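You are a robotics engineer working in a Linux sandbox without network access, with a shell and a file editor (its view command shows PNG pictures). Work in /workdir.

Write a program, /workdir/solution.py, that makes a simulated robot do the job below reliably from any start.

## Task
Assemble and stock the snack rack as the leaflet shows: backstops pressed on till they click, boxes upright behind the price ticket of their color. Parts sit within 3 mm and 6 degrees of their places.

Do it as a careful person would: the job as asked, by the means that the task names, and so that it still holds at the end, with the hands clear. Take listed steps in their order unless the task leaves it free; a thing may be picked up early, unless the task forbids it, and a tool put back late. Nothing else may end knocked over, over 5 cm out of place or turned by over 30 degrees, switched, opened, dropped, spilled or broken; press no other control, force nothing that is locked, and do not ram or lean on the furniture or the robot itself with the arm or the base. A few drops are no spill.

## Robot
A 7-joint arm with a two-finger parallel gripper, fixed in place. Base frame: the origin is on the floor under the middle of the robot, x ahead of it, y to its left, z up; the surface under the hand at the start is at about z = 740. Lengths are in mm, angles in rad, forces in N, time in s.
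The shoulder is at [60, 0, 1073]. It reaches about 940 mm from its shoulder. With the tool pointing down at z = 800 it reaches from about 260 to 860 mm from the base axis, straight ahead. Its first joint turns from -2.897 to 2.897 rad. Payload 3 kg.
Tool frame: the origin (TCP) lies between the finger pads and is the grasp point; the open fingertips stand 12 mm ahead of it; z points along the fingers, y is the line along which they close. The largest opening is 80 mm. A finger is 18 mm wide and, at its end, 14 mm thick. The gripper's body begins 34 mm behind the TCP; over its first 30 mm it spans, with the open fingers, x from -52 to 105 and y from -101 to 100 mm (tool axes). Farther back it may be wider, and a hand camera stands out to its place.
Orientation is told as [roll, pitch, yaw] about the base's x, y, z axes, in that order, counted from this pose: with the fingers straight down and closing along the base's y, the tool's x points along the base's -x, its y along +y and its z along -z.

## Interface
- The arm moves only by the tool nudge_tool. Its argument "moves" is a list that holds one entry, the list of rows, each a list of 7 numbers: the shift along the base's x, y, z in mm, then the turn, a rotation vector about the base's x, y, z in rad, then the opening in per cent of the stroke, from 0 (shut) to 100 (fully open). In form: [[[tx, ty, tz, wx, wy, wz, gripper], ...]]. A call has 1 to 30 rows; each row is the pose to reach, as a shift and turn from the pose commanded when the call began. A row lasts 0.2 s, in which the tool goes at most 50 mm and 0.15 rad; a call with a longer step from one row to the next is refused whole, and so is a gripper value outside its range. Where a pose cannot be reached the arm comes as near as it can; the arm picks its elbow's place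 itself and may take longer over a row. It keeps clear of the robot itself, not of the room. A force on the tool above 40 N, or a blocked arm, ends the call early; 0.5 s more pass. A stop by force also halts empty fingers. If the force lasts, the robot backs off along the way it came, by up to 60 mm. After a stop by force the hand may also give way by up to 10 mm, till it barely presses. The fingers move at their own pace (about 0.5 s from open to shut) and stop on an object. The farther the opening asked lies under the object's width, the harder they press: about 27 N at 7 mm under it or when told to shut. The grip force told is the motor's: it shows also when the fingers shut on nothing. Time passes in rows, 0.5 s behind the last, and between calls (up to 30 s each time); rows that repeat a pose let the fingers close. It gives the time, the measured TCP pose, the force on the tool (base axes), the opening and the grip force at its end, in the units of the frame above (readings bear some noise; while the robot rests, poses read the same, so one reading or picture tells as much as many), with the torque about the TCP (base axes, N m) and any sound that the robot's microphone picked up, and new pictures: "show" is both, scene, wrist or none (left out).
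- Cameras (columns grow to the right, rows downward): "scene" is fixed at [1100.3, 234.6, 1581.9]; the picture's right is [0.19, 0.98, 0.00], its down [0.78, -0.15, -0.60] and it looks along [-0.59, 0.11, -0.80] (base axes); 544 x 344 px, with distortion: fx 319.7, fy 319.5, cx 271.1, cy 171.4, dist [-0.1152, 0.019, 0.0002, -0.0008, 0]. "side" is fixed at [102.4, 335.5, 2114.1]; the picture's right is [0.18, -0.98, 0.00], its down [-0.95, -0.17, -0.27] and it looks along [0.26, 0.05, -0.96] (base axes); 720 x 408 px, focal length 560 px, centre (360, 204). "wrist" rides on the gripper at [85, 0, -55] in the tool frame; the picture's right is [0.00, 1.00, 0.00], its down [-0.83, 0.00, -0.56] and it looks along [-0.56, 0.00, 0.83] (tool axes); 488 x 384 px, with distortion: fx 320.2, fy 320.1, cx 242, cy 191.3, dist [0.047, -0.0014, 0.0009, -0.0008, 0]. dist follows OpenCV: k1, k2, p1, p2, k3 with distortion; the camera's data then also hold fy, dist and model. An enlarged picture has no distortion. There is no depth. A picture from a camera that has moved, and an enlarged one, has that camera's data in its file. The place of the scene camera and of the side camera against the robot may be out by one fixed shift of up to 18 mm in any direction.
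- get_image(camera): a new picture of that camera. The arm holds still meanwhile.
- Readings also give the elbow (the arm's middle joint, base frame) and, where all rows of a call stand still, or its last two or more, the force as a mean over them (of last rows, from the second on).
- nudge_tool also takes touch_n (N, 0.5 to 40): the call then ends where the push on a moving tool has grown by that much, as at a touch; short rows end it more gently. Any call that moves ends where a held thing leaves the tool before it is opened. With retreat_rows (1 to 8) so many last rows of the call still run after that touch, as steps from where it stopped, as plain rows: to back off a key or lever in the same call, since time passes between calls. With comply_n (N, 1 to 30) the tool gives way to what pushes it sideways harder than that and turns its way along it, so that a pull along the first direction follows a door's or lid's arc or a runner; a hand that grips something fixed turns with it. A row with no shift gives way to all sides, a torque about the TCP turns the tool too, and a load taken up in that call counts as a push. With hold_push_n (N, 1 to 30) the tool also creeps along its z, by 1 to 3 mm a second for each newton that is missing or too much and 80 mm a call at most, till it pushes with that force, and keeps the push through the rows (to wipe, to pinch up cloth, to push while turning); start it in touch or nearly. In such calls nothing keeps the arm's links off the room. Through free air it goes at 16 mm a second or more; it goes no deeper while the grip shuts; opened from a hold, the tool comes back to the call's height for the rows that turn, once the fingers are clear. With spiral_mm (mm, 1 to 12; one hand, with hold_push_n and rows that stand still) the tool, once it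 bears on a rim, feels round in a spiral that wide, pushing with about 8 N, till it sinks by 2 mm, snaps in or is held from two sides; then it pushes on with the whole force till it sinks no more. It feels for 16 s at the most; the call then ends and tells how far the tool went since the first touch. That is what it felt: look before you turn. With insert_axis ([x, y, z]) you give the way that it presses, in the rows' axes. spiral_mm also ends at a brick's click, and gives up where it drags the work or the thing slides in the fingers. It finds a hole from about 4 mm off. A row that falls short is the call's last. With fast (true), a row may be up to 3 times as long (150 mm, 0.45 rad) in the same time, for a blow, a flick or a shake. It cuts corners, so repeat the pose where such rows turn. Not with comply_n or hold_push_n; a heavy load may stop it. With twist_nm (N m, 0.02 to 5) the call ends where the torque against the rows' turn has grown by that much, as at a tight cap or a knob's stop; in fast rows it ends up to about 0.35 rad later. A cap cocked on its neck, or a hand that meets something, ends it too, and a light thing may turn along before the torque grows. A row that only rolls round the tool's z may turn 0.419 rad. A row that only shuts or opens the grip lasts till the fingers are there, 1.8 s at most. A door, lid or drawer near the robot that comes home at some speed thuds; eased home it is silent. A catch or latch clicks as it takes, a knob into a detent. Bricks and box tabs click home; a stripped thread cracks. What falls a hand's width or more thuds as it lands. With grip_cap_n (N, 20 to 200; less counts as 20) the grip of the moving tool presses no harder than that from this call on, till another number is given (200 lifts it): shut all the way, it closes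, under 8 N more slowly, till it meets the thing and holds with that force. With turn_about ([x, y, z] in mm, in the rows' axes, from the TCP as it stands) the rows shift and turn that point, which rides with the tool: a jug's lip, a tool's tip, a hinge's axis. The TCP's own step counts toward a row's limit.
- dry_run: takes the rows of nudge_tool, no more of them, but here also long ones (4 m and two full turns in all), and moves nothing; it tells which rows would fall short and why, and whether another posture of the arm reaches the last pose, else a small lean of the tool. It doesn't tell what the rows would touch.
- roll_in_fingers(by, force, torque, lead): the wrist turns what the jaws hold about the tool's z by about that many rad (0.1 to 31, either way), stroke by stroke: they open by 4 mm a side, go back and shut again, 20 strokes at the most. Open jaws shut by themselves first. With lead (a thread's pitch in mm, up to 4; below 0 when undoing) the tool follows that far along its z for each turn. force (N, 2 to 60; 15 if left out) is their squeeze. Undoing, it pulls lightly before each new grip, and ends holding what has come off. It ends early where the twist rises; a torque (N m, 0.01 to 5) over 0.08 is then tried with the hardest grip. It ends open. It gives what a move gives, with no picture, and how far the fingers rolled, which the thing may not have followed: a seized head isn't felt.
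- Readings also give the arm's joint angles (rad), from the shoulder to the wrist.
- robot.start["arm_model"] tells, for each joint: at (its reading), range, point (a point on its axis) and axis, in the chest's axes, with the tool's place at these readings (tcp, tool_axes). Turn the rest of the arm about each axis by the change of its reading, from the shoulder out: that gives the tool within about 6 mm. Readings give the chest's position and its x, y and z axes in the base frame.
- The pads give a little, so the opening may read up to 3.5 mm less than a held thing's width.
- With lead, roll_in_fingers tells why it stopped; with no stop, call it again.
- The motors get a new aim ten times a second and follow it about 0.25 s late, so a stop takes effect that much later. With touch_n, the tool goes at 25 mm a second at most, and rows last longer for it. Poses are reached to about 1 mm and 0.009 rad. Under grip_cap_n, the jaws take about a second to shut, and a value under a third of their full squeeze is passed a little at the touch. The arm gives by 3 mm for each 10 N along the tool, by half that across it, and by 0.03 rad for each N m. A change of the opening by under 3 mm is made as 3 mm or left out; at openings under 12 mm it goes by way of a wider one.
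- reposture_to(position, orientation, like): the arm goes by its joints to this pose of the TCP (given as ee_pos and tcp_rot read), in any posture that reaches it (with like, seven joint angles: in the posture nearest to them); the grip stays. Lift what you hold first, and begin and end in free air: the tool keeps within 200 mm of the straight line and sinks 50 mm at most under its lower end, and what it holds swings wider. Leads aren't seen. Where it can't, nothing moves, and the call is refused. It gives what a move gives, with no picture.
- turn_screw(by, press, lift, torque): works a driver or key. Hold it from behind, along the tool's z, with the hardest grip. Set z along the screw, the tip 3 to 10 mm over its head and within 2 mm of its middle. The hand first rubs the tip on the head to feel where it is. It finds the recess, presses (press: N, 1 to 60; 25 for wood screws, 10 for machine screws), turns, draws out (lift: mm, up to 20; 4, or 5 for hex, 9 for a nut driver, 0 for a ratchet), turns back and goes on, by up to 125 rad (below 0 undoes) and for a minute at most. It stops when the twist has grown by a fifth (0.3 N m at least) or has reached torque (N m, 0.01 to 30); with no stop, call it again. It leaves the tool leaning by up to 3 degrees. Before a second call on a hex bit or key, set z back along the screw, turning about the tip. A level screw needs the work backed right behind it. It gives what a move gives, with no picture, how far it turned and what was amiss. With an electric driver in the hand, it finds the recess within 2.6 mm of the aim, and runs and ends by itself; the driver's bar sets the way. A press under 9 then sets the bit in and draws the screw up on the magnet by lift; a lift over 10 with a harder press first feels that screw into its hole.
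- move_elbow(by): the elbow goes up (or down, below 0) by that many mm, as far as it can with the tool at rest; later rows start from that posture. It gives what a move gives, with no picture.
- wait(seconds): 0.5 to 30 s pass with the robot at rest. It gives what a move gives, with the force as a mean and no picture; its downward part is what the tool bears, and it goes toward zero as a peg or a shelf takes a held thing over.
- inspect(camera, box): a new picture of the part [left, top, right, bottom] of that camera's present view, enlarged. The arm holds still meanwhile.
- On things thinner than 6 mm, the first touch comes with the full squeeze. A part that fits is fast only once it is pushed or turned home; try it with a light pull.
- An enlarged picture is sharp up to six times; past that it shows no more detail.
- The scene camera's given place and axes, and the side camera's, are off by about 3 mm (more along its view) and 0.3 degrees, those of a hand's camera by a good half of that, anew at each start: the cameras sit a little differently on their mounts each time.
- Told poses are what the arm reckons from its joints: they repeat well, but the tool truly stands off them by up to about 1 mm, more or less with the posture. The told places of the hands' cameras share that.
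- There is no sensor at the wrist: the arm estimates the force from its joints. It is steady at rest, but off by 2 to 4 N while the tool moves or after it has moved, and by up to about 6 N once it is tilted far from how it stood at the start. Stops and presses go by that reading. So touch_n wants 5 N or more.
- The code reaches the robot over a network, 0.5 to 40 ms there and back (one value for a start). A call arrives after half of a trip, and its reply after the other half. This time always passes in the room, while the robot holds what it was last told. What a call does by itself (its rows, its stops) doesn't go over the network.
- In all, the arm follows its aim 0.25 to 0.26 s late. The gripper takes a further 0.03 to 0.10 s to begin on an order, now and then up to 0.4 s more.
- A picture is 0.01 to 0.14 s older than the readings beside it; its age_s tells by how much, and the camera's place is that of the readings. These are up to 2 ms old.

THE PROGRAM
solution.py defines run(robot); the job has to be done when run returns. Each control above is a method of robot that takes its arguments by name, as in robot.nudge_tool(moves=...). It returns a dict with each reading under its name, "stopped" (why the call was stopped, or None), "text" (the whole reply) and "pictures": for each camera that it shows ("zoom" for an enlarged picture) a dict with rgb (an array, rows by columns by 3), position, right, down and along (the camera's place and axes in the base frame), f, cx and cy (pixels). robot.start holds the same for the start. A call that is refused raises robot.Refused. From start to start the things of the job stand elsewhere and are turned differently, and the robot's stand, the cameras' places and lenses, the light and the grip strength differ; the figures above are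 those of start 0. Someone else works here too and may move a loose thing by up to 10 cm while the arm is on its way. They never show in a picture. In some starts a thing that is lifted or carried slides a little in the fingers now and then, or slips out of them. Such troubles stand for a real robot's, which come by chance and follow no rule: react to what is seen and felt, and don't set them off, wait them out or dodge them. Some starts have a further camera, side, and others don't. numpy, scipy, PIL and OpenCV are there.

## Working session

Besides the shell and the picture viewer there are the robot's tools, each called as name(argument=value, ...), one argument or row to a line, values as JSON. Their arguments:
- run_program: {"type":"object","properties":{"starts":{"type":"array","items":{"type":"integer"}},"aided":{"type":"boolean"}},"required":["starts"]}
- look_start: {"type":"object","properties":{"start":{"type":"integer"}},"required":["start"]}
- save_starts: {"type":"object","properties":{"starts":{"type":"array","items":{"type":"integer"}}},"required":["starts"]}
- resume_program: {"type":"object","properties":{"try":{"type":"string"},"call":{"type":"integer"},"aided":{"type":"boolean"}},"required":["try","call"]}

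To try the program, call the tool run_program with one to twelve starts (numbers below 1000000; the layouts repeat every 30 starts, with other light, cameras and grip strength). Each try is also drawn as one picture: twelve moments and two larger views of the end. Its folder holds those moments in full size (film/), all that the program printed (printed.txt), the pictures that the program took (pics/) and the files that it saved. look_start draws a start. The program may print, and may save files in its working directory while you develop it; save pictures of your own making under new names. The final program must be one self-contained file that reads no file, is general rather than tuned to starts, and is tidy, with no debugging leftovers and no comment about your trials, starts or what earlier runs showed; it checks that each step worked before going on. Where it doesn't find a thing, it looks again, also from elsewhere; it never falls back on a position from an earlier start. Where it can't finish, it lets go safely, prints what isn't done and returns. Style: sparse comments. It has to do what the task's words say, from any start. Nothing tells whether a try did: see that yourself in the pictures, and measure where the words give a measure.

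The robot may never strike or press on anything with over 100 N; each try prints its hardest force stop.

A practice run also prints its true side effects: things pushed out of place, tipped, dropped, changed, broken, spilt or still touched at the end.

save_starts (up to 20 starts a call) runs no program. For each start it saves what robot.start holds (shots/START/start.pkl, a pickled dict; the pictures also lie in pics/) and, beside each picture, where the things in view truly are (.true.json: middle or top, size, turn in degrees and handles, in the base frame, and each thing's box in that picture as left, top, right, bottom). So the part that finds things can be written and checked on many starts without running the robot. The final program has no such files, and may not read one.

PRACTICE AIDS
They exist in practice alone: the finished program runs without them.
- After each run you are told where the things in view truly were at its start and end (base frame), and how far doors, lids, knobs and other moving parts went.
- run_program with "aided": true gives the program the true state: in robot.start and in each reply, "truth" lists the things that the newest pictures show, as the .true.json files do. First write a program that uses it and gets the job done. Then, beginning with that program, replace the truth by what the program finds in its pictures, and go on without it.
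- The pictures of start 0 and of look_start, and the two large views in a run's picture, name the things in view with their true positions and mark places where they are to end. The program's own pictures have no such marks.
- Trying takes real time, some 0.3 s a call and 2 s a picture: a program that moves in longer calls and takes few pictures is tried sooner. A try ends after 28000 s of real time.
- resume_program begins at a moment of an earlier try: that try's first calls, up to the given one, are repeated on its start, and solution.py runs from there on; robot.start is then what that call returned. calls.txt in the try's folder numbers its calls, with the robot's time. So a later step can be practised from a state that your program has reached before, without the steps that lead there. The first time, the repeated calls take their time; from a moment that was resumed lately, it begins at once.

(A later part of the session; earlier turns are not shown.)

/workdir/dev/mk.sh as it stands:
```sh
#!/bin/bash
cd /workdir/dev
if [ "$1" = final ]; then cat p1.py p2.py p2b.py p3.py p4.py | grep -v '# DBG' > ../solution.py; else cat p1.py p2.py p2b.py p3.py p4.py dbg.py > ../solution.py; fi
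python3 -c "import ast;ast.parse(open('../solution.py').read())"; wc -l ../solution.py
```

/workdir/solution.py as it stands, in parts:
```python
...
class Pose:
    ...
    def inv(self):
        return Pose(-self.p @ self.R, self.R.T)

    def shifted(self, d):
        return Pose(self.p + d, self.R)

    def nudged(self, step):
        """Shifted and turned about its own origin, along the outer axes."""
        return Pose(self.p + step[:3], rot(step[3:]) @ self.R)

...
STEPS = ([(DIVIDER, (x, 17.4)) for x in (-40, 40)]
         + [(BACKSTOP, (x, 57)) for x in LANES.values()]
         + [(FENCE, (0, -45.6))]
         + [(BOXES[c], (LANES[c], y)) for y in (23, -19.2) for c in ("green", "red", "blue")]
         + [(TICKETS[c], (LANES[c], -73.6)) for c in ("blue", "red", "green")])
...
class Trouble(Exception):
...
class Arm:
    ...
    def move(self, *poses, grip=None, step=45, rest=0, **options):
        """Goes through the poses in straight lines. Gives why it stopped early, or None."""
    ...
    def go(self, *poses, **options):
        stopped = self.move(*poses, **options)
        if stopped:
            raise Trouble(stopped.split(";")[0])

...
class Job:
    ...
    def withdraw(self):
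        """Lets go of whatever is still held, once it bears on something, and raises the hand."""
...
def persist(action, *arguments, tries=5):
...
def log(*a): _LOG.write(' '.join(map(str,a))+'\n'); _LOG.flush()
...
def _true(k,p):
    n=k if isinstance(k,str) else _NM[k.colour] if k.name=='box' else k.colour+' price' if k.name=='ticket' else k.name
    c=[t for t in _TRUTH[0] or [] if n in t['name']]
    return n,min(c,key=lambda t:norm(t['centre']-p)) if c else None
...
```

```bash
cd /workdir; cat dev/p2.py; sed -n 1,360p dev/p4.py
```

```text
# ---------------------------------------------------------------- the kit (mm; x to the right, y to the rear)

FLOOR, TRAY_FLOOR, SLOT_DEPTH = 12, 4, 14
LANES = {"red": -80, "green": 0, "blue": 80}


def rack_shape():
    shape = Shape(8).solid(corners((0, 0, 6), (252, 170, 12)), 2.8, lambda a, b: a[2] + b[2] > 1)
    top = FLOOR + SLOT_DEPTH - .2
    shape.slot(0, -45.2, FLOOR, top, 240, 10.8, 1.4)
    for x in LANES.values():
        shape.slot(x, -73.2, FLOOR, top, 56.8, 9.4, 1.4)
        shape.solid(corners((x, 57, 16.8), (19.8, 9.8, 9.6)), edges=lambda a, b: a[2] + b[2] > 25)
    for side in (-1, 1):
        shape.slot(40 * side, 17.7, FLOOR, top, 9.8, 117, 1.4)
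        wall = corners((120.6 * side, 18.8, 20), (4.6, 115.6, 16))
        wall[1::2, 2] = 51.5, 81.5, 51.5, 81.5
        shape.solid(wall, 1.2, lambda a, b: a[2] + b[2] > 25)
    return shape


def finger_shape(side):
    shape = Shape().solid(corners((0, 6.5 * side, 2.5), (20, 16, 16.5)), edges=None)
    shank = corners((0, 8 * side, -22), (22, 16, 36))
    shank[::2, 1] += side * np.where(abs(shank[::2, 1]) > 8, 28, 10)
    return shape.solid(shank, edges=None)


def pad_shape(side):
    out, shape = side * Y, Shape(2)
    for a, b, bright in (((9, 9, -4), (9, 9, 9), out), ((9, 1, -4.9), (9, 7, -4.9), -Z),
                         ((9, 1, 9.8), (9, 8, 9.8), Z), ((7, 8, -4.9), (-7, 8, -4.9), out)):
        shape.line(a * (X + out + Z), b * (X + out + Z), X, X, bright)
    return shape


class Base:
    colour, size, length = "grey", np.array([252, 170, 81]), X
    shape = standing = patch = rack_shape()
    marks = np.array([(0, 0, 12), (-80, 25, 12), (80, 25, 12), (-105, -60, 12), (105, -60, 12)], float)


FINGERS = {side: finger_shape(side) for side in (-1, 1)}
PADS = {side: pad_shape(side) for side in (-1, 1)}


def fingers(view, shapes=FINGERS):
    return [(shape, view.tool @ Pose(side * view.opening / 2 * Y)) for side, shape in shapes.items()]


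# ---------------------------------------------------------------- the job

TABLE = 740
CLEARANCE = 128
# The lowest places of the fingertips, the hand and its camera.
UNDERSIDE = np.array([(0, 0, 14), (105, 0, -34), (-52, 0, -34)], float)
LEVEL_HAND = rot(-np.pi / 2 * X)
# Openings: to go round a part, to hold it, to let it go.
JAWS = {"divider": (26, 0, 16), "fence": (26, 0, 16), "backstop": (50, 0, 38), "box": (69, 55, 61),
        "ticket": (64, 47, 57)}
# A plate that is taken by its faces is edge-on to the camera, so it is looked at from beside.
GLANCE = {"divider": (60, 15, 80), "fence": (-55, -60, 75)}
# Where a part is tried, across and along its place, till it goes in.
GROPING = (0, 0), (0, 0), (1.5, 0), (-1.5, 0), (0, 2.5), (0, -2.5), (0, 5), (0, -5)


def grips(kind):
    """Poses of the tool on a part, the best first; the later ones reach farther."""
    if kind is DIVIDER:
        return [Pose(kind.top + (0, y, -16), hand(np.pi / 2)) for y in (0, -15)]
    if kind is FENCE:
        return [Pose(kind.top + (x, 0, -12), hand(0)) for x in (0, -20)]
    if kind is BACKSTOP:
        return [Pose(kind.top - 7 * Z, hand(np.pi / 2, pitch)) for pitch in np.arange(0, .41, .1)]
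    if kind.name == "box":
        return [Pose(kind.top - (0, 13 * pitch, 5 - 7 * pitch), hand(np.pi / 2, pitch))
                for pitch in np.arange(0, .76, .05)]
    return [Pose(kind.top - 5.5 * Z, hand(np.pi / 2, .38))]


def rescue_grips(kind, pose):
    """Grips from above on opposite sides of a fallen part, as (cost, tool, its axes without lean, width)."""
    up = abs(pose.R[2]).argmax()
    block = kind.shape.corners[-8:] if up == 2 else kind.shape.corners[:8]
    size = np.ptp(block, axis=0)
    face = pose(block.mean(0)) + pose.R[:, up] * np.sign(pose.R[2, up]) * size[up] / 2
    for closing, along in itertools.permutations({0, 1, 2} - {up}):
        width = size[closing]
        if width > 66 or (closing == 2 and width < kind.height - 1):
            continue
        tips = np.array([[(x, y, FINGERTIP) for x in (-9, 9)] for y in (-width / 2, width / 2)])
        for side, follow, lean in itertools.product((-1, 1), (1, .5, 0), (0, -.25, .25, -.5, .5)):
            y = unit(side * pose.R[:, closing] * (1, 1, follow))
            z = unit(np.cross(pose.R[:, along], y))
            z *= -np.sign(z[2])
            square = np.column_stack([np.cross(y, z), y, z])
            R = square @ rot(lean * Y)
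            bites = np.array([-1, 1]) * side * pose.R[2, closing] * width / 2 - (tips @ R[2]).min(1)
            for offset, bite in itertools.product(np.linspace(-.39, .39, 7), (14, 6, 3.5, 2.3, 1.5)):
                tool = Pose(face + offset * size[along] * pose.R[:, along] + (bites.min() - bite) * Z, R)
                if bite < size[up] + 3.5:
                    yield 6 * abs(lean) + 3 * abs(offset) - follow - 2 * np.log(bite), tool, square, width


def level_path(grasp):
    """The way from pointing down over the table's edge to a level grasp from beyond it."""
    return [Pose(grasp.p + 230 * Z, grasp.R @ rot(-np.pi / 2 * X)),
            (grasp @ Pose(-30 * Z)).shifted(200 * Z), grasp @ Pose(-35 * Z), grasp]


def headings(pose, swing, model):
    step = min(.12, 9 / model.size[:2].max())
    return [pose @ Pose(R=rot(angle * Z)) for angle in np.arange(-swing, swing + step / 2, step)]


class Job:
    def __init__(self, robot):
        self.robot, self.arm, self.mount = robot, Arm(robot), MOUNT
        self.rack = self.layout = self.ledge = self.held = self.source = None
        self.loose = {kind: [] for kind, _ in STEPS}
        self.fallen = {kind: [] for kind, _ in STEPS}
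        self.holders, self.done = {}, []
        self.cargo = UNDERSIDE
        self.tray_shift = np.zeros(3)

    # ------------------------------------------------------------ looking

    def look(self):
        view = View(self.robot.get_image(camera="wrist")["pictures"]["wrist"], self.arm.tool, self.arm.opening)
        view.camera = view.tool @ self.mount
        return view

    def look_at(self, target, yaw, distance, pitch=0.0):
        self.travel(self.arm.viewpoint(target, yaw, distance, pitch))
        return self.look()

    def seat(self, step):
        return self.rack @ Pose((*step[1], FLOOR))

    def in_the_way(self, view, but=None):
        return fingers(view) + [(step[0].shape, self.seat(step)) for step in self.done if step != but]

    def bodies(self, but=None):
        parts = [(kind.shape, pose) for known in (self.loose, self.fallen) for kind in known for pose in known[kind]
                 if pose is not but]
        return parts + [(step[0].shape, self.seat(step)) for step in self.done] + [(Base.shape, self.rack)]

    def find_rack(self):
        """Looks round from high up, beginning where the scene camera sees the most colour."""
        arm = self.arm
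        scene = View(self.robot.get_image(camera="scene")["pictures"]["scene"])
        coloured = np.argwhere(scene.tint("red") + scene.tint("blue") > .9)[:, ::-1] * 1.
        points = scene.on_level(coloured, TABLE + 80) if len(coloured) else np.zeros((0, 3))
        points = points[norm(points - arm.shoulder) < 1000]
        first = arm.bearing(np.median(points, 0)) - .3 if len(points) else arm.bearing(arm.tool.p)
        for turn in (0, -.4, .4, -.9, .9, -1.4, 1.4):
            bearing, now = first + turn, arm.bearing(arm.tool.p)
            arc = [Pose(arm.shoulder + rot(b * Z) @ (420, 0, 120), hand(b))
                   for b in np.linspace(now, bearing, 2 + int(abs(bearing - now) / .4))]
            arm.go(self.above(arm.aim), *arc[1:], rest=1)
            view = self.look()
            facing = Pose(view.on_level(view.centre, TABLE)[0], rot((bearing - np.pi / 2) * Z))
            for score, pose in find(view, Base, headings(facing, 1, Base), 450, fingers(view)):
                log('rack?', score, pose.p)  # DBG
                if score > (.2 if self.done else .33):
                    self.rack = Pose(pose.p, rot(pose.yaw * Z))
                    self.layout = self.layout or self.rack
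                    return view
        raise Trouble("the rack's base was not found")

    def calibrate(self):
        """Finds how the camera truly sits, from the finger pads and from the rack seen from several sides."""
        views = [self.find_rack()]
        for turn, distance, pitch in ((0, 280, -.4), (1.1, 260, 0), (0, 235, 0), (-1.1, 260, 0)):
            views.append(self.look_at(self.rack(10 * Z), self.rack.yaw + np.pi / 2 + turn, distance, pitch))

        def pads(x):
            for view in views:
                view.camera = view.tool @ MOUNT.nudged(x[:6])
            return [(view, *pad, []) for view in views for pad in fingers(view, PADS)]

        def pads_and_rack(x):
            return pads(x) + [(view, Base.shape, self.rack.nudged(x[6:]), fingers(view)) for view in views[1:]]

        spread = [2.5] * 3 + [.005] * 3
        x, _ = adjust(pads, spread, 20)
        x, agreements = adjust(pads_and_rack, spread + [5, 5, 3, 1e-6, 1e-6, .03], 12, np.append(x, np.zeros(6)))
        log('calib', x[:3], x[3:6] * 1000, x[6:9], np.array(agreements[-5:]))  # DBG
        if min(agreements[-4:]) < .45:
            raise Trouble("the views of the rack disagree")
        self.mount, self.rack = MOUNT.nudged(x[:6]), self.rack.nudged(x[6:])
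        chk('rack', 'base', self.rack); final(self)  # DBG

    def track_rack(self, view, others=()):
        """Refits the rack, the more readily the more of it shows; tells whether it still stands about where it did."""
        others = self.in_the_way(view) + list(others)
        pose, agreement = refine(view, Base.shape, self.rack, (1.5, 1.5, .01, 1e-5, 1e-5, .01), others, 6)
        if agreement > .3:
            change = np.append((pose.p - self.rack.p) * LEVEL, wrap(pose.yaw - self.rack.yaw) * Z)
            shown = agreement * len(Outline(view, Base.shape, pose, others).points)
            self.rack = self.rack.nudged(change * (1 if norm(change) > 2.5 else min(1, shown / 150) ** 2))
        chk('track %.2f' % agreement, 'base', self.rack)  # DBG
        return agreement > .3

    def regain_rack(self):
        self.find_rack()
        view = self.look_at(self.rack((0, -40, 10)), self.rack.yaw + np.pi / 2, 380, -.2)
        self.rack, _ = refine(view, Base.shape, self.rack, (5, 5, .5, 1e-6, 1e-6, .03), self.in_the_way(view), 8)

    def missing(self, kind):
        """How many parts of a kind are neither in the rack nor known to be elsewhere."""
        wanted = sum(step[0] is kind and step not in self.done for step in STEPS)
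        return max(0, wanted - len(self.loose[kind]) - len(self.fallen[kind]))

    def forget_tray(self, kind):
        self.loose = {other: [] if other.plate == kind.plate else poses for other, poses in self.loose.items()}

    def survey(self, kind):
        """Looks for the parts that are not yet in the rack, first on the tray where this kind comes."""
        side = 1 if kind.plate else -1
        self.loose[kind] = []
        stations = ((315, -20 if kind.plate else 0, 0), (315, 20, .6), (300, -110, -.4), (315, 110, 0),
                    (0, -80, 0), (-315, 0, 0))
        for x, y, turn in stations:
            middle = self.layout @ Pose((side * x, y, TRAY_FLOOR))
            view = self.look_at(middle(25 * Z), self.arm.bearing(middle.p) + side * turn, 420, -.3)
            for other in self.loose:
                if other.plate == kind.plate and self.missing(other):
                    self.gather(view, other, middle)
            if self.missing(kind):
                self.seek_fallen(kind, middle.p, view)
            if not self.missing(kind):
                return

    def gather(self, view, kind, middle):
        known = self.loose[kind]
        seats = [self.seat(step) for step in self.done]
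        for score, pose in find(view, kind, headings(middle, .8, kind), 280, fingers(view), 3):
            x, y, _ = self.rack.inv()(pose.p)
            if abs(x) < 123 and abs(y) < 85:
                top = view.on_level(view.project(pose(kind.top)), self.rack.p[2] + FLOOR + kind.height)[0]
                pose = pose.shifted(top - pose(kind.top))
                if kind.plate and all(norm(pose.p - self.seat(step).p) > 15 for step in STEPS if step[0] is kind):
                    continue
            x, y, _ = self.layout.inv()(pose.p)
            on_leaflet = y > 260 or (abs(x) < 160 and y > 90)
            lying = view.hidden(view.on_level(view.project(pose(kind.marks)), TABLE),
                                [(kind.shape, other) for other in self.fallen[kind]]).any()
            new = not lying and all(norm(pose.p - other.p) > 25 for other in known + seats)
            solid = kind is not FENCE or view.share(kind.colour, pose(kind.face), fingers(view)) > .58
            if score > .33 and new and solid and not on_leaflet and self.missing(kind):
                known.append(pose)
                chk('seen %.2f' % score, kind, pose)  # DBG

    def seek_fallen(self, kind, place, view=None, but=None):
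        """Looks round a place for a part that has fallen over and notes it. Tells whether there is one."""
        place, others, checked = place * LEVEL + (TABLE + 6) * Z, self.bodies(but), []
        view = view or self.look_at(place, self.arm.bearing(place), 420, -.3)
        tint = view.without(view.tint(kind.colour), others)
        for guess in spot(view, tint, kind.shape, kind.core, kind.toppled(place, (1.2, np.pi / 2)), 300, 24):
            middle = guess(kind.top / 2) * LEVEL + place * Z
            x, y, _ = self.layout.inv()(middle)
            likely = -300 < y < (140 if abs(x) < 240 else 240) and contrast(view, tint, kind.shape, guess.R, guess.p, 4) > .18
            if likely and len(checked) < 3 and all(norm(middle - other) > 60 for other in checked):
                checked.append(middle)
                views = [self.look_at(middle, self.arm.bearing(middle) + turn, 270, -.3) for turn in (-.9, 0, .9)]
                score, pose = locate(views, kind, kind.toppled(middle, (0, .5, 1, 1.3, np.pi / 2)), 70, others)
                chk('fallen? %.2f' % score, kind, pose)  # DBG
                if score > .5 and pose.R[2, 2] < .96:
                    self.fallen[kind].append(pose)
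                    return True
        return False

    def sight(self, view, kind, pose, others):
        """The pose of a part that should stand about at the given one, or None."""
        tint, found = view.tint(kind.colour), []
        length, across = pose.R @ kind.length, pose.R @ kind.across
        reach = 12 + round(.12 * kind.size @ kind.length)
        guesses = spot(view, tint, kind.patch, kind.marks, headings(pose, .12, kind), reach, 2)
        guesses.append(scan(view, kind.standing, pose, np.outer(np.arange(-7, 7.1, .5), across), others, .2))
        for guess in guesses + [pose.shifted(d * across) for d in range(-12, 13, 4) if kind is FENCE]:
            guess, _ = refine(view, kind.standing, guess, (3, 3, .8, .01, .01, .04), others, 8)
            guess = guess.shifted(length * ((pose.p - guess.p) @ length))
            guess = scan(view, kind.standing, guess, np.outer(np.arange(-reach, reach + 1), length), others, .05)
            spread = np.array([2, 2, .8, .01, .01, .03]) + np.append(0 * Z, kind.plate * .03 * kind.length)
            guess, agreement = refine(view, kind.standing, guess, spread, others, 6, kind.top)
            outlined = max(contrast(view, tint, kind.patch, guess.R, guess.p)[0], 0)
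            # A face may mirror the table, and an empty slot is as dark as the fence's top edge.
            face, top = (view.share(kind.colour, guess(points), others) for points in (kind.face, kind.marks + 1.5 * Z))
            coloured = min(1, face / .7 if kind is FENCE else max(face / .25, top))
            found.append((agreement * (.7 + .5 * outlined) * coloured, guess))
        score, pose = max(found, key=lambda f: f[0] - .06 * norm(f[1].p - pose.p) / reach)
        chk('sight %.2f' % score, kind, pose)  # DBG
        upright = rot(pose.yaw * Z)
        return Pose(pose(kind.top) - upright @ kind.top, upright) if score > .42 else None

    def in_hand(self, view, kind, held):
        """Where a held part sits in the tool's frame. Of a plate seen edge-on, only a long slide shows."""
        pose = view.tool @ held
        pivot, others = held.inv().p, self.in_the_way(view)
        closing = abs(held.R[1]) > .7
        free, least = (.05, 7) if kind.name in GLANCE else (1, 0)
        slid = scan(view, kind.shape, pose, np.outer(np.arange(least, 24), -Z), others, .3)
        found = []
        for guess, (swing, doubt) in itertools.product((pose, slid), ((.001, 0), (free * .03, .22))):
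            spread = np.append(np.where(closing, .6, free * np.array([.4, .4, 1])),
                               np.where(closing, swing, (.006, .006, .02)))
            guess, agreement = refine(view, kind.shape, guess, spread, others, 8, pivot)
            found.append((agreement - doubt - .008 * norm(guess.p - pose.p), agreement, guess))
        _, agreement, best = max(found, key=lambda f: f[0])
        chk('held %.2f slid %.1f' % (agreement, pose.p[2] - best.p[2]), kind, best)  # DBG
        return view.tool.inv() @ best if agreement > .3 else held

    # ------------------------------------------------------------ moving

    def above(self, pose):
        """The pose, raised till the hand and what it holds clear everything that stands on the table."""
        return pose.shifted(Z * max(0, TABLE + CLEARANCE - pose(self.cargo)[:, 2].min()))

    def travel(self, pose, **options):
        up, over = self.above(self.arm.aim), self.above(pose)
        middle = (up.p + over.p) / 2
        unwind = abs(self.arm.swivel(up) - self.arm.swivel(over)) > 2.6
        via = [self.above(Pose(middle, hand(self.arm.bearing(middle))))] if unwind else []
        self.arm.go(up, up, *via, over, over, pose, rest=1, **options)

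    def drag_tray(self, shift):
        """Shifts the parts tray by an empty divider holder, lifted a little so as not to catch on the table's edge."""
        arm, grip = self.arm, Pose(16.5 * Z, hand(np.pi / 2))
        holder = self.holders[DIVIDER]
        self.travel((holder @ grip).shifted(70 * Z), grip=34)
        view = self.look()
        holder, agreement = max(
            (refine(view, DIVIDER.holder, holder @ Pose(x * X), (2, 3, .5, .003, .003, .02), fingers(view), 8)
             for x in (-6, -3, 0, 3, 6)), key=lambda f: f[1])
        log('holder', agreement, holder.p, shift)  # DBG
        if agreement < .4:
            raise Trouble("the tray's holder was not found")
        grasp = Pose(holder.p, rot(holder.yaw * Z)) @ grip
        arm.go(grasp.shifted(20 * Z))
        if arm.feel(grasp) > 3:
            raise Trouble("the fingers do not get round the tray's holder")
        arm.go(grip=6, rest=1)
        stopped = arm.move(grasp.shifted(4 * Z), grasp.shifted(shift + 4 * Z), grasp.shifted(shift), step=8)
        shift = (arm.tool.p - grasp.p) * LEVEL if stopped else shift
        arm.move(grip=24, rest=1)
        arm.move(arm.aim.shifted(50 * Z))
        self.tray_shift, self.holders[DIVIDER] = self.tray_shift + shift, holder
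        self.holders = {kind: pose.shifted(shift) for kind, pose in self.holders.items()}
        self.loose = {kind: [pose.shifted(shift * kind.plate) for pose in poses] for kind, poses in self.loose.items()}

    def choose_grip(self, kind, pose, seat):
        for grip in grips(kind):
            if max(self.arm.stretch(pose @ grip), self.arm.stretch(seat @ grip)) < ARM_SPAN:
                return grip
        return None

    def approach(self, step):
        """Brings the open hand over the nearest part for this step. Gives its pose and the grip."""
        kind, arm = step[0], self.arm
        for _ in range(5):
            if self.missing(kind):
                self.survey(kind)
            self.stand_up(kind)
            known = self.loose[kind]
            if not known:
                raise Trouble("it lies where it cannot be taken" if self.fallen[kind] else "it was not found")
            order = known[0].R[:, 1 if kind.name == "box" else 0]
            known.sort(key=lambda pose: pose.p @ order - 1000 * (norm(pose.p - self.seat(step).p) < 25))
            pose = known[0]
            grip = self.choose_grip(kind, pose, self.seat(step))
            if grip is None:
                way = -self.rack.R[:, 1]
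                enough = [d for d in range(0, 160, 4) if self.choose_grip(kind, pose.shifted(d * way), self.seat(step))]
                if not (kind.plate and self.holders and enough):
                    raise Trouble("it is out of reach")
                self.drag_tray((enough[0] + 10) * way)
                continue
            glance = pose @ Pose(GLANCE.get(kind.name, 45 * Z)) @ grip
            in_rack = norm(pose.p - self.seat(step).p) < 25
            self.travel(glance, grip=JAWS[kind.name][2] + 2 if in_rack else JAWS[kind.name][0])
            view = self.look()
            seen = self.sight(view, kind, pose, self.in_the_way(view))
            if seen is None:
                self.seek_fallen(kind, pose.p, but=pose)
                self.forget_tray(kind)
                continue
            known[0] = seen
            if norm(seen.p - pose.p) < 10 and abs(wrap(seen.yaw - pose.yaw)) < .15:
                return seen, grip
        raise Trouble("it could not be made out")

    def take(self, kind, pose, grasp, opening):
        """Shuts the fingers on a part, which they centre and square up, and lifts it a little."""
        arm = self.arm
        arm.go(grip=opening, rest=1)
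        arm.check_hold()
        off = arm.tool.inv() @ grasp
        self.held = Pose(off.p * (1, 0, 1), rot(rotvec(off.R) * Y)) @ grasp.inv() @ pose
        self.source, self.cargo = pose, np.vstack([UNDERSIDE, self.held(kind.shape.corners - 5 * pose.R[2])])
        arm.go(grasp.shifted(45 * Z), step=12)
        arm.check_hold()

    def pick(self, kind, pose, grip):
        arm, grasp = self.arm, pose @ grip
        arm.settle(grasp.shifted((kind.height - grip.p[2] + 22) * Z), within=1, turn=.012)
        if arm.feel(grasp) > 4:
            raise Trouble("the fingers met something beside it")
```

```bash
cd /workdir; sed -n 361,700p dev/p4.py; echo -------; cat dev/dbg.py; echo ------; cat dev/x3.py; cat dev/ed.py
```

```text
        if kind.plate and norm(pose.p - self.rack.p) > 150:
            self.holders[kind] = pose
        self.take(kind, pose, grasp, JAWS[kind.name][1])
        first, self.held = self.held, self.in_hand(self.look(), kind, self.held)
        if norm(self.held(kind.top) - first(kind.top)) > 7:
            raise Trouble("it slid in the fingers")

    def line_up(self, kind):
        """Looks at the held part and the rack together; tells whether the rack is where it was."""
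        self.arm.check_hold()
        view = self.look()
        self.held = self.in_hand(view, kind, self.held)
        return self.track_rack(view, [(kind.shape, view.tool @ self.held)])

    def lower(self, kind, seat):
        """Sets the held part down; gives how far over the seat it stops."""
        arm, target = self.arm, seat @ self.held.inv()
        arm.settle(target.shifted(18 * Z), turn=min(.008, .8 / kind.size.max()))
        return arm.ease_in(target) if kind.plate else arm.set_down(target)

    def place(self, step):
        kind, arm = step[0], self.arm
        for _ in range(3):
            self.travel(self.above(self.seat(step) @ self.held.inv()))
            if self.line_up(kind):
                break
            self.regain_rack()
        else:
            raise Trouble("the rack could not be made out")
        self.loose[kind][0] = self.seat(step)
        arm.sounds.clear()
        for across, along in GROPING:
            arm.go((self.seat(step) @ self.held.inv()).shifted(30 * Z), step=25, rest=1)
            self.line_up(kind)
            short = self.lower(kind, self.seat(step) @ Pose(across * kind.across + along * kind.length))
            chk('short %.1f' % short, kind, self.seat(step))  # DBG
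            if short < (8.5 if kind.plate else 4.5):
                break
        else:
            raise Trouble("it does not go into its place")
        if kind is BACKSTOP:
            self.press()
        self.let_go(kind)
        self.bed_down(kind, self.seat(step))

    def stands_proud(self, kind, seat, along=0):
        """Feels with shut fingers how far a plate's top edge lies above where it should."""
        touch = seat @ Pose(kind.top + along * kind.length * kind.size + FINGERTIP * Z, grips(kind)[0].R)
        self.arm.go(touch.shifted(18 * Z), step=25)
        self.arm.go(grip=0)
        self.arm.move(touch.shifted(-3 * Z), step=1.5, touch_n=7)
        log('   proud', along, round(self.arm.tool.p[2] - touch.p[2], 1))  # DBG
        proud = self.arm.tool.p[2] - touch.p[2]
        self.arm.go(touch.shifted(18 * Z))
        return proud

    def bed_down(self, kind, seat):
        """A long plate with one end on its slot's rim is slid towards its lower end till it drops in."""
        arm = self.arm
        for _ in range(3):
            if kind.name not in GLANCE or self.stands_proud(kind, seat) < 3.5:
                return
            downhill = np.sign(self.stands_proud(kind, seat, -.3) - self.stands_proud(kind, seat, .3))
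            grasp = (seat @ grips(kind)[0]).shifted(5 * Z)
            arm.go(grasp.shifted(40 * Z), grip=JAWS[kind.name][2], rest=1)
            arm.feel(grasp)
            arm.go(grip=0, rest=1)
            arm.move(arm.aim.shifted(seat.R @ kind.length * 40 * downhill + Z), step=1, touch_n=8)
            self.let_go(kind)
        raise Trouble("it does not sink into its slot")

    def press(self):
        """Presses the held backstop down, giving way to the sides, till it clicks and stays so when let go."""
        arm = self.arm
        for _ in range(4):
            arm.move(grip=JAWS["backstop"][1], rest=1)
            unloaded = arm.force * LEVEL
            for _ in range(12):
                push = arm.force - unloaded
                if arm.clicked or push[2] > 35:
                    break
                if arm.move(arm.aim.shifted(np.append(push[:2] / 7, -3 if push[2] < 27 else -1.5)), step=1.5, rest=1):
                    break
            arm.move(Pose(arm.tool.p - 2.5 * Z, arm.aim.R), step=3)
            arm.move(grip=JAWS["backstop"][2], rest=1)
            if arm.clicked:
                return
            arm.go(arm.aim.shifted(3 * Z))
        raise Trouble("it does not click")

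    def let_go(self, kind):
        self.arm.move(grip=max(self.arm.grip, JAWS[kind.name][2]), rest=1)
        self.cargo = UNDERSIDE
        self.arm.move(self.arm.aim.shifted(44 * Z), step=12)

    def put_back(self, kind):
        """Frees the hand: what it still holds goes back where it was taken from."""
        if not self.arm.holding:
            return self.let_go(kind)
        target = self.source @ self.held.inv()
        if norm((target.p - self.arm.tool.p)[:2]) > 10:
            self.travel(self.above(target))
        for across, along in GROPING:
            short = self.lower(kind, self.source @ Pose(across * kind.across + along * kind.length))
            if short < 8.5 or not kind.plate:
                break
        self.loose[kind][:1] = [self.source]
        self.let_go(kind)
        self.bed_down(kind, self.source)

    def judge(self, view, step):
        """Where the part of a step is seen, if at all, and whether that is its place."""
        kind, seat = step[0], self.seat(step)
        pose = self.sight(view, kind, seat, self.in_the_way(view, step) + [(Base.shape, self.rack)])
        if pose is None:
            return None, False
        miss = seat.inv() @ pose
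        log('   miss', miss.p, round(miss.yaw, 3))  # DBG
        # A plate is held true by the slot that it was felt to sink into, though its top may lean.
        return pose, norm(miss.p[:2]) < (10 if kind.plate else 2.7) and abs(miss.yaw) < .085

    def confirm(self, step):
        kind = step[0]
        for aside in (0, 0, 0), (0, -25, 35):
            self.arm.go(self.seat(step) @ Pose(GLANCE.get(kind.name, 50 * Z)).shifted(aside) @ self.held.inv(), rest=1)
            view = self.look()
            self.track_rack(view, [(kind.shape, self.seat(step))])
            seen, good = self.judge(view, step)
            if seen:
                break
        if not good:
            raise Trouble("it is not seen in its place")
        if kind is BACKSTOP and not self.arm.clicked:
            raise Trouble("it came loose again")
        self.loose[kind].pop(0)
        self.done.append(step)

    def do(self, step):
        log('STEP', step[0].name, step[0].colour, step[1])  # DBG
        kind, (pose, grip) = step[0], self.approach(step)
        try:
            self.pick(kind, pose, grip)
            self.place(step)
        except Trouble:
            log('TROUBLE', __import__('sys').exc_info()[1])  # DBG
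            lost = not self.arm.holding
            persist(self.put_back, kind)
            if lost and self.seek_fallen(kind, self.arm.tool.p, but=self.loose[kind][0]):
                self.forget_tray(kind)
            raise
        self.confirm(step)

    # ------------------------------------------------------------ fallen parts

    def stand_up(self, kind):
        """Lays a fallen part over the table's edge, where a level hand can take it and turn it upright."""
        arm, fallen, tried = self.arm, self.fallen[kind], []
        for _ in range(7):
            if not fallen or not (self.level_grasp(kind, fallen[-1]) or self.rescue_grip(kind, fallen[-1], tried)):
                return
            self.ledge = self.ledge or self.find_ledge()
            if not self.seek_fallen(kind, fallen.pop()(kind.top / 2)):
                return
            try:
                if self.rescue(kind, fallen[-1], tried):
                    fallen.pop()
                    self.set_upright(kind)
            except Trouble:
                log('RESCUE', __import__('sys').exc_info()[1])  # DBG
                self.withdraw()

    def find_ledge(self):
        """A frame on the table's front edge, to the left of the robot, where a level hand can get at it."""
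        arm = self.arm
        frame = self.layout @ Pose((self.layout.inv()(arm.shoulder)[0] - 280, -230, 0))
        for distance in (420, 300):
            strength, frame = brink(self.look_at(frame(55 * Y), frame.yaw + np.pi * .9, distance, -.55), frame)
            log('   brink', strength, self.layout.inv()(frame.p), frame.inv()(arm.shoulder))  # DBG
        for x in range(260, 381, 20) if strength > .1 else []:
            ledge = frame @ Pose((frame.inv()(arm.shoulder)[0] - x) * X)
            if all(arm.reaches(level_path(ledge @ Pose(15 * X - 25 * Y, rot(turn * Z) @ LEVEL_HAND))) for turn in (-.1, .1)):
                log('   ledge', x)  # DBG
                return ledge
        raise Trouble("no edge of the table was found to turn it at")

    def rescue_grip(self, kind, pose, tried):
        """The best grip on a fallen part that is in reach, has room and has not been tried."""
        bodies = self.bodies(pose) + [(other.holder, place) for other, place in self.holders.items()]
        floor = min(pose(kind.shape.corners)[:, 2].min(), TABLE + TRAY_FLOOR)
        for _, tool, square, width in sorted(rescue_grips(kind, pose), key=lambda g: g[0] + .2 * abs(self.arm.swivel(g[1]))):
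            if (self.arm.stretch(tool) > ARM_SPAN + 8 or abs(self.arm.swivel(tool)) > 2.5
                    or any(norm(tool.p - other.p) < 12 and abs(tool.R[:, 1] @ other.R[:, 1]) > .7 for other in tried)):
                continue
            jaws = tool(np.vstack([(FINGER + (width / 2 + 4) * Y) * (1, side, 1) for side in (-1, 1)]))
            if jaws[:, 2].min() > floor - .5 and room(jaws, bodies) > 0 and room(tool(PALM), bodies) > 3:
                return tool, square, width
        return None

    def level_grasp(self, kind, pose):
        """For a part whose top juts over the ledge: its pose made level, and the grasp from beyond."""
        x, y, _ = self.ledge.inv()(pose(kind.top)) if self.ledge else Y
        if abs(x) > 40 or y > -9 or unit(pose.R[:, 2] * LEVEL) @ self.ledge.R[:, 1] > -.98:
            return None
        up = abs(pose.R[2]).argmax()
        R = Rotation.align_vectors(Z, pose.R[:, up] * np.sign(pose.R[2, up]))[0].as_matrix() @ pose.R
        pose = Pose(pose(kind.top / 2) - R @ kind.top / 2, R)
        pose = pose.shifted((self.ledge.p[2] + 1 - pose(kind.shape.corners)[:, 2].min()) * Z)
        depth = min(12, -y - FINGERTIP - 3)
        return pose, Pose(pose(kind.top - depth * Z), rot(np.arctan2(R[0, 2], -R[1, 2]) * Z) @ LEVEL_HAND)

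    def rescue(self, kind, pose, tried):
        """Takes a fallen part a stage further. Tells whether it is now held by its top."""
        arm, level = self.arm, self.level_grasp(kind, pose)
        if level:
            pose, grasp = level
            over, beyond, before, _ = level_path(grasp)
            width = np.ptp(pose(kind.shape.corners[-8:])[:, 2])
            self.travel(over, grip=width + 24)
            arm.go(beyond, beyond, before.shifted(30 * Z))
            arm.settle(before)
            arm.move(grasp, step=3, touch_n=9)
            self.take(kind, pose, grasp, width - 1.7 if kind.name == "box" else 0)
            arm.go(beyond, over, step=25, rest=1)
            return True
        choice = self.rescue_grip(kind, pose, tried)
        if not choice:
            return False
        grasp, square, width = choice
        tried.append(grasp)
        self.travel(grasp.shifted(30 * Z), grip=width + 9)
        arm.settle(grasp.shifted(20 * Z))
        short = arm.set_down(grasp.shifted(Z))
        log('   rescue grip', width, pose.inv()(grasp.p), grasp.R[:, 2], 'short %.1f' % short)  # DBG
        self.take(kind, pose, grasp, width - (1.7 if kind.name == "box" else 3))
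        if pose.R[2, 2] > .7:
            return True
        self.lay_over_ledge(kind, square.T @ pose.R)
        arm.move(grip=width + 9, rest=1)
        self.let_go(kind)
        return False

    def lay_over_ledge(self, kind, attitude):
        R = hand(0) @ attitude
        R = rot(-np.arctan2(R[0, 2], -R[1, 2]) * Z) @ R
        pose = self.ledge @ Pose(.15 * kind.height * Y - R @ kind.top / 2, R)
        target = pose @ self.held.inv()
        lift = (self.ledge.p[2] - np.vstack([pose(kind.shape.corners), target(FINGER)])[:, 2].min()) * Z
        self.travel(target.shifted(lift + 30 * Z))
        self.fallen[kind][-1] = pose.shifted(lift)
        self.arm.settle(target.shifted(lift + 15 * Z))
        self.arm.set_down(target.shifted(lift))

    def set_upright(self, kind):
        """Stands the held part in its holder, or else on the table by the ledge."""
        place = self.holders.get(kind) or self.ledge @ Pose(50 * Y)
        for turn in (0, np.pi) if kind.plate else (0, -1, 1):
            self.source = place @ Pose(R=rot(turn * Z))
            if abs(self.arm.swivel(self.source @ self.held.inv())) < 2.3:
                break
        self.loose[kind].insert(0, self.source)
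        self.put_back(kind)

    # ------------------------------------------------------------ tidying up

    def straighten_boxes(self):
        """Looks down each lane and sets anew any box that has been pushed off its place."""
        for kind in BOXES.values():
            lane = [step for step in self.done if step[0] is kind]
            view = self.look_at(self.rack((LANES[kind.colour], -20, 60)), self.rack.yaw + np.pi / 2, 215, -.2)
            self.track_rack(view)
            for step, (pose, good) in [(step, self.judge(view, step)) for step in lane]:
                if not good:
                    self.done.remove(step)
                    self.loose[kind] = [pose or self.seat(step)]
                    persist(self.do, step)

    def return_tray(self):
        if self.tray_shift.any():
            self.drag_tray(-self.tray_shift)
        if norm(self.tray_shift) > 20:
            raise Trouble("the parts tray is not back in its place")

    def withdraw(self):
        """Lets go of whatever is still held, once it bears on something, and raises the hand."""
        arm = self.arm
        if arm.squeeze > 2:
            arm.set_down(arm.aim.shifted((TABLE - 4 - arm.aim(self.cargo)[:, 2].min()) * Z))
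            arm.move(grip=arm.opening + 8, rest=1)
        self.cargo = UNDERSIDE
        arm.move(self.above(arm.aim).shifted(60 * Z), step=25)


def persist(action, *arguments, tries=5):
    for tries_left in reversed(range(tries)):
        try:
            return action(*arguments)
        except Trouble:
            log('AGAIN', action.__name__, __import__('sys').exc_info()[1])  # DBG
            if not tries_left:
                raise


def run(robot):
    job, failures = Job(robot), {}

    def attempt(task, action, *arguments):
        try:
            persist(action, *arguments)
            failures.pop(task, None)
        except (Trouble, robot.Refused) as trouble:
            failures[task] = trouble
            job.withdraw()

    def title(step):
        return "{} at x = {}, y = {}".format(step[0], *step[1])

    attempt("find the rack", job.calibrate)
    for group in LEAFLET:
        # A fallen part may only be got at once its neighbours are gone, hence the second round.
        for step in [] if failures else group * 2:
            if step not in job.done:
                attempt("fit the " + title(step), job.do, step)
        if group is LEAFLET[-2] and not failures:
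            attempt("straighten the boxes", job.straighten_boxes)
    attempt("put the parts tray back", job.return_tray)
    job.withdraw()
    for task, trouble in failures.items():
        print(f"could not {task}: {trouble}")
    missing = [title(step) for step in STEPS if step not in job.done]
    print("not done: " + "; ".join(missing) if missing else "The rack is assembled and stocked.")
-------


import pickle as _pk, time as _time, traceback as _tb
_LOG=open('log.txt','w'); _PICS=[]; _TR=[]; _TRUTH=[None]
np.set_printoptions(suppress=True,precision=2,linewidth=200)
def log(*a): _LOG.write(' '.join(map(str,a))+'\n'); _LOG.flush()
class _Spy:
    def __init__(s,r): s.r=r; s.start=r.start; s.Refused=r.Refused; s.last=r.start; s.n=0; _TRUTH[0]=r.start.get('truth')
    def __getattr__(s,name):
        def f(**k):
            o=getattr(s.r,name)(**k); s.n+=1; _TRUTH[0]=o.get('truth')
            if 'ee_pos' in o: s.last=o
            if name=='nudge_tool':
                ex=[l[:70] for l in o['text'].split('\n') if l.startswith(('heard','out of','stopped'))]
                m=k['moves'][0]
                log('      #%d t=%.0f'%(s.n,o['clock']),len(m),np.array(m[-1][:3]).round(1),'g%.1f'%(m[-1][6]*.8),{a:b for a,b in k.items() if a!='moves'} or '',o['ee_pos'],'F',o['wrist_force'],'w',o['width'],o['finger_force'],ex or '')
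                _TR.append(dict(n=s.n,p=o['ee_pos'],rot=o['tcp_rot'],truth=o.get('truth'),w=o['width'],q=o['joint angles']))
            for c,p in (o.get('pictures') or {}).items():
                l=s.last; _PICS.append(dict(n=s.n,cam=c,pic=p,p=np.array(l['ee_pos']),R=Rotation.from_euler('xyz',l['tcp_rot']).as_matrix()@hand(0),w=l['width'],truth=o.get('truth')))
                log('      #%d pic %d'%(s.n,len(_PICS)),c)
            return o
        return f
_NM={'red':'raisins','green':'mints','blue':'almonds'}
def _true(k,p):
    n=k if isinstance(k,str) else _NM[k.colour] if k.name=='box' else k.colour+' price' if k.name=='ticket' else k.name
    c=[t for t in _TRUTH[0] or [] if n in t['name']]
    return n,min(c,key=lambda t:norm(t['centre']-p)) if c else None
def chk(tag,k,pose):
    p=pose((40 if isinstance(k,str) else k.height/2)*Z);n,t=_true(k,p)
    if t: log('  ',tag,n,'err',((p-t['centre'])@pose.R).round(1),'yaw %.1f'%np.degrees(wrap(pose.yaw-np.radians(t['yaw']))),'tilt %.1f/%d'%(np.degrees(np.arccos(min(1,pose.R[2,2]))),t['tilt']))
    else: log('  ',tag,n,p.round(1),'yaw %.1f'%np.degrees(pose.yaw),'tilt %.1f'%np.degrees(np.arccos(min(1,pose.R[2,2]))))
def final(job): _pk.dump((job.mount.p,job.mount.R,job.rack.p,job.rack.R),open('cal.pkl','wb'))
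_run=run
def run(robot):
    t=_time.time(); c=_time.process_time()
    try: _run(_Spy(robot))
    finally:
        log('real',round(_time.time()-t),'cpu',round(_time.process_time()-c))
        _pk.dump(_PICS,open('log.pkl','wb')); _pk.dump(_TR,open('tr.pkl','wb'))
------

def _run(robot):
    job=Job(robot);arm=job.arm;job.calibrate();B=job.rack
    rng=np.random.default_rng(int(abs(B.p[0]*7+B.p[1]*1000)))
    if abs(B.p[0]-543)<3 and abs(B.p[1]-414)<3:
        for pitch in (0,.5,.79,1.0,-.6,-.79,-1.0,-1.2):
            low=Pose(B((0,-195,0)),hand(B.yaw,pitch));h=-low(np.array([(0,0,14),(105,0,-34),(-52,0,-34)]))[:,2].min()+low.p[2]
            arm.go(job.above(arm.aim),low.shifted(200*Z),low.shifted((h+25)*Z),grip=60,rest=2)
            s=arm.move(low,step=1.5,touch_n=7);log('PROBE',pitch,'model',round(h,1),'touch',round(arm.tool.p[2]-B.p[2],1),s and s[:40])
            arm.go(arm.aim.shifted(40*Z))
    arm.go(job.above(arm.aim),Pose(B((0,-200,200)),hand(B.yaw+np.pi/2)))
    for x in (-400,-200,0,200,400):
        for side in (-1,1):
            R=B.R@np.array([side*X,np.cross(Y,side*X),Y]).T
            path=[Pose(B((x,-240,200)),hand(B.yaw+np.pi/2+side*np.pi/2)),Pose(B((x,-290,180)),R),Pose(B((x,-290,2)),R),Pose(B((x,-250,2)),R)]
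            rows=[[*(q.p-arm.aim.p).tolist(),*rotvec(q.R@arm.aim.R.T).tolist(),50] for q in path]
            o=robot.dry_run(moves=[rows]);log('DRY',x,side,{k:v for k,v in o.items() if k!='pictures'})
    for step in (STEPS[0],STEPS[2],STEPS[6+rng.integers(3)],STEPS[12+rng.integers(3)],STEPS[5]):
        kind=step[0]
        try:
            log('STEP',kind.name,kind.colour,step[1]);job.pick(step)
            d=rng.choice([-1,1])*(job.source.R@kind.across)
            arm.go(arm.aim.nudged(np.append(d*rng.uniform(3,8)+rng.uniform(0,10)*Z,np.cross(Z,d)*(0 if kind.plate else .3)+rng.normal(0,.06,3))))
            arm.move(grip=78,rest=3);job.cargo=UNDERSIDE;arm.move(arm.aim.shifted(80*Z));job.loose[kind].pop(0)
            n,_=_true(kind,arm.tool.p);t=max([t for t in _TRUTH[0] if n in t['name']],key=lambda t:t['tilt']);log('FELL',t)
            job.look_at(job.source(25*Z),arm.bearing(job.source.p),420,-.3)
            c=np.array(t['centre'])+rng.normal(0,6,3)
            for turn in(-.9,0,.9): job.look_at(c,arm.bearing(c)+turn,260,-.3)
        except Trouble as e: log('TROUBLE',e)
class Ed:
    def __init__(s,f): s.f='/workdir/dev/'+f; s.s=open(s.f).read()
    def rep(s,a,b):
        assert s.s.count(a)==1,(s.s.count(a),a)
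        s.s=s.s.replace(a,b); open(s.f,'w').write(s.s)
    def between(s,a,b,new):
        i=s.s.index(a); j=s.s.index(b,i+1) if b else len(s.s)
        s.s=s.s[:i]+new+s.s[j:]; open(s.f,'w').write(s.s)
```

```bash
cd /workdir; cat > dev/x4.py <<'EOF'

def _run(robot):
    job=Job(robot);arm=job.arm;persist(job.calibrate);B=job.rack
    rng=np.random.default_rng(int(abs(B.p[0]*7+B.p[1]*1000)))
    place=job.place
    def drop(step):
        kind=step[0];job.place=place
        d=rng.choice([-1,1])*(job.source.R@kind.across)
        arm.go(arm.aim.nudged(np.append(d*rng.uniform(3,8)+rng.uniform(0,10)*Z,np.cross(Z,d)*(0 if kind.plate else .3)+rng.normal(0,.06,3))))
        g=arm.grip;arm.move(grip=78,rest=3);arm.move(arm.aim.shifted(50*Z));arm.move(grip=g,rest=1)
        n,_=_true(kind,arm.tool.p);t=max([t for t in _TRUTH[0] if n in t['name']],key=lambda t:t['tilt']);log('FELL',n,B.inv()(t['centre']).round(),t['tilt'])
        raise Trouble('dropped')
    for step in (STEPS[0],STEPS[2],STEPS[5],STEPS[6+rng.integers(3)],STEPS[12+rng.integers(3)]):
        job.place=drop
        try: persist(job.do,step,tries=3);log('RESULT ok',step[0])
        except (Trouble,robot.Refused) as e: log('RESULT FAIL',step[0],e);job.withdraw()
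        except Exception: log('RESULT CRASH',_tb.format_exc());job.withdraw()
EOF
bash dev/mk.sh; cat dev/x4.py >> solution.py; cat dev/lg.sh; python3 -m pyflakes solution.py 2>/dev/null | head
```

```text
1394 ../solution.py
#!/bin/bash
# lg.sh run from to
awk -v a="#$2" -v b="#$3" '$1==a{p=1} $1==b{exit} p' runs/$1/log.txt | sed -e 's/: the force on the tool changed.*//' -e 's/; the comm.*//' -e 's/  */ /g' -e "s/{'touch_n': \([0-9]*\)}/T\1/" -e 's/t=[0-9]* //' -e 's/, / /g'| cut -c1-150
```

run_program(
  starts=[63,78],
  aided=true,
)

```text
start 63: the program ran to its end; ended at 318 s after 275 calls; force stops 0; side effects: none; picture: runs/018_start63/film.png
truly, at the start (base frame, mm): snack rack base middle [432.0, 380.0, 780.0], turned -51.0 degrees; front fence middle [729.0, 242.0, 770.0], turned -45.0 degrees; lane divider middle [566.0, 220.0, 773.0], turned -45.0 degrees; lane divider middle [605.0, 182.0, 773.0], turned -45.0 degrees; red price ticket middle [690.0, 111.0, 762.0], turned -45.0 degrees; green price ticket middle [732.0, 154.0, 762.0], turned -45.0 degrees; blue price ticket middle [648.0, 69.0, 762.0], turned -45.0 degrees; box of raisins middle [281.0, 680.0, 794.0], turned -42.0 degrees; box of raisins middle [295.0, 560.0, 794.0], turned -42.0 degrees; box of mints middle [348.0, 620.0, 794.0], turned -42.0 degrees; box of mints middle [161.0, 680.0, 794.0], turned -42.0 degrees; box of almonds middle [214.0, 740.0, 794.0], turned -42.0 degrees; box of almonds middle [228.0, 620.0, 794.0], turned -42.0 degrees; backstop middle [106.0, 616.0, 776.0], turned -42.0 degrees; backstop middle [171.0, 557.0, 776.0], turned -42.0 degrees; backstop middle [237.0, 498.0, 776.0], turned -42.0 degrees
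truly, at the end (base frame, mm): snack rack base middle [432.0, 380.0, 780.0], turned -51.0 degrees; front fence middle [703.0, 238.0, 754.0], turned -39.0 degrees; lane divider middle [420.0, 422.0, 781.0], turned -51.0 degrees; lane divider middle [610.0, 191.0, 773.0], turned -40.0 degrees; red price ticket middle [700.0, 127.0, 762.0], turned -40.0 degrees; green price ticket middle [739.0, 173.0, 762.0], turned -40.0 degrees; blue price ticket middle [649.0, 66.0, 753.0], turned -40.0 degrees; box of raisins middle [281.0, 680.0, 794.0], turned -42.0 degrees; box of raisins middle [295.0, 560.0, 794.0], turned -42.0 degrees; box of mints middle [348.0, 620.0, 794.0], turned -42.0 degrees; box of mints middle [161.0, 680.0, 794.0], turned -42.0 degrees; box of almonds middle [214.0, 740.0, 794.0], turned -42.0 degrees; box of almonds middle [229.0, 607.0, 794.0], turned -49.0 degrees; backstop middle [71.0, 564.0, 760.0], turned -42.0 degrees; backstop middle [171.0, 557.0, 776.0], turned -42.0 degrees; backstop middle [237.0, 498.0, 776.0], turned -42.0 degrees

start 78: the program ran to its end; ended at 457 s after 300 calls; force stops 0; side effects: none; picture: runs/018_start78/film.png
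truly, at the start (base frame, mm): snack rack base middle [600.0, 427.0, 780.0], turned -47.0 degrees; front fence middle [906.0, 277.0, 770.0], turned -43.0 degrees; lane divider middle [745.0, 249.0, 773.0], turned -43.0 degrees; lane divider middle [785.0, 212.0, 773.0], turned -43.0 degrees; red price ticket middle [873.0, 145.0, 762.0], turned -43.0 degrees; green price ticket middle [913.0, 189.0, 762.0], turned -43.0 degrees; blue price ticket middle [832.0, 100.0, 762.0], turned -43.0 degrees; box of raisins middle [445.0, 700.0, 794.0], turned -52.0 degrees; box of raisins middle [438.0, 580.0, 794.0], turned -52.0 degrees; box of mints middle [500.0, 629.0, 794.0], turned -52.0 degrees; box of mints middle [326.0, 722.0, 794.0], turned -52.0 degrees; box of almonds middle [389.0, 771.0, 794.0], turned -52.0 degrees; box of almonds middle [382.0, 651.0, 794.0], turned -52.0 degrees; backstop middle [261.0, 667.0, 776.0], turned -52.0 degrees; backstop middle [315.0, 598.0, 776.0], turned -52.0 degrees; backstop middle [369.0, 529.0, 776.0], turned -52.0 degrees
truly, at the end (base frame, mm): snack rack base middle [600.0, 427.0, 780.0], turned -47.0 degrees; front fence middle [908.0, 277.0, 770.0], turned -43.0 degrees; lane divider middle [788.0, 251.0, 761.0], turned -43.0 degrees; lane divider middle [787.0, 212.0, 773.0], turned -43.0 degrees; red price ticket middle [874.0, 145.0, 762.0], turned -43.0 degrees; green price ticket middle [915.0, 189.0, 762.0], turned -43.0 degrees; blue price ticket middle [833.0, 101.0, 762.0], turned -43.0 degrees; box of raisins middle [445.0, 700.0, 794.0], turned -52.0 degrees; box of raisins middle [438.0, 580.0, 794.0], turned -52.0 degrees; box of mints middle [500.0, 629.0, 794.0], turned -52.0 degrees; box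 of mints middle [617.0, 443.0, 802.0], turned 133.0 degrees; box of almonds middle [389.0, 771.0, 794.0], turned -52.0 degrees; box of almonds middle [382.0, 651.0, 794.0], turned -52.0 degrees; backstop middle [293.0, 654.0, 756.0], turned -48.0 degrees; backstop middle [587.0, 524.0, 784.0], turned -47.0 degrees; backstop middle [369.0, 529.0, 776.0], turned -52.0 degrees
```

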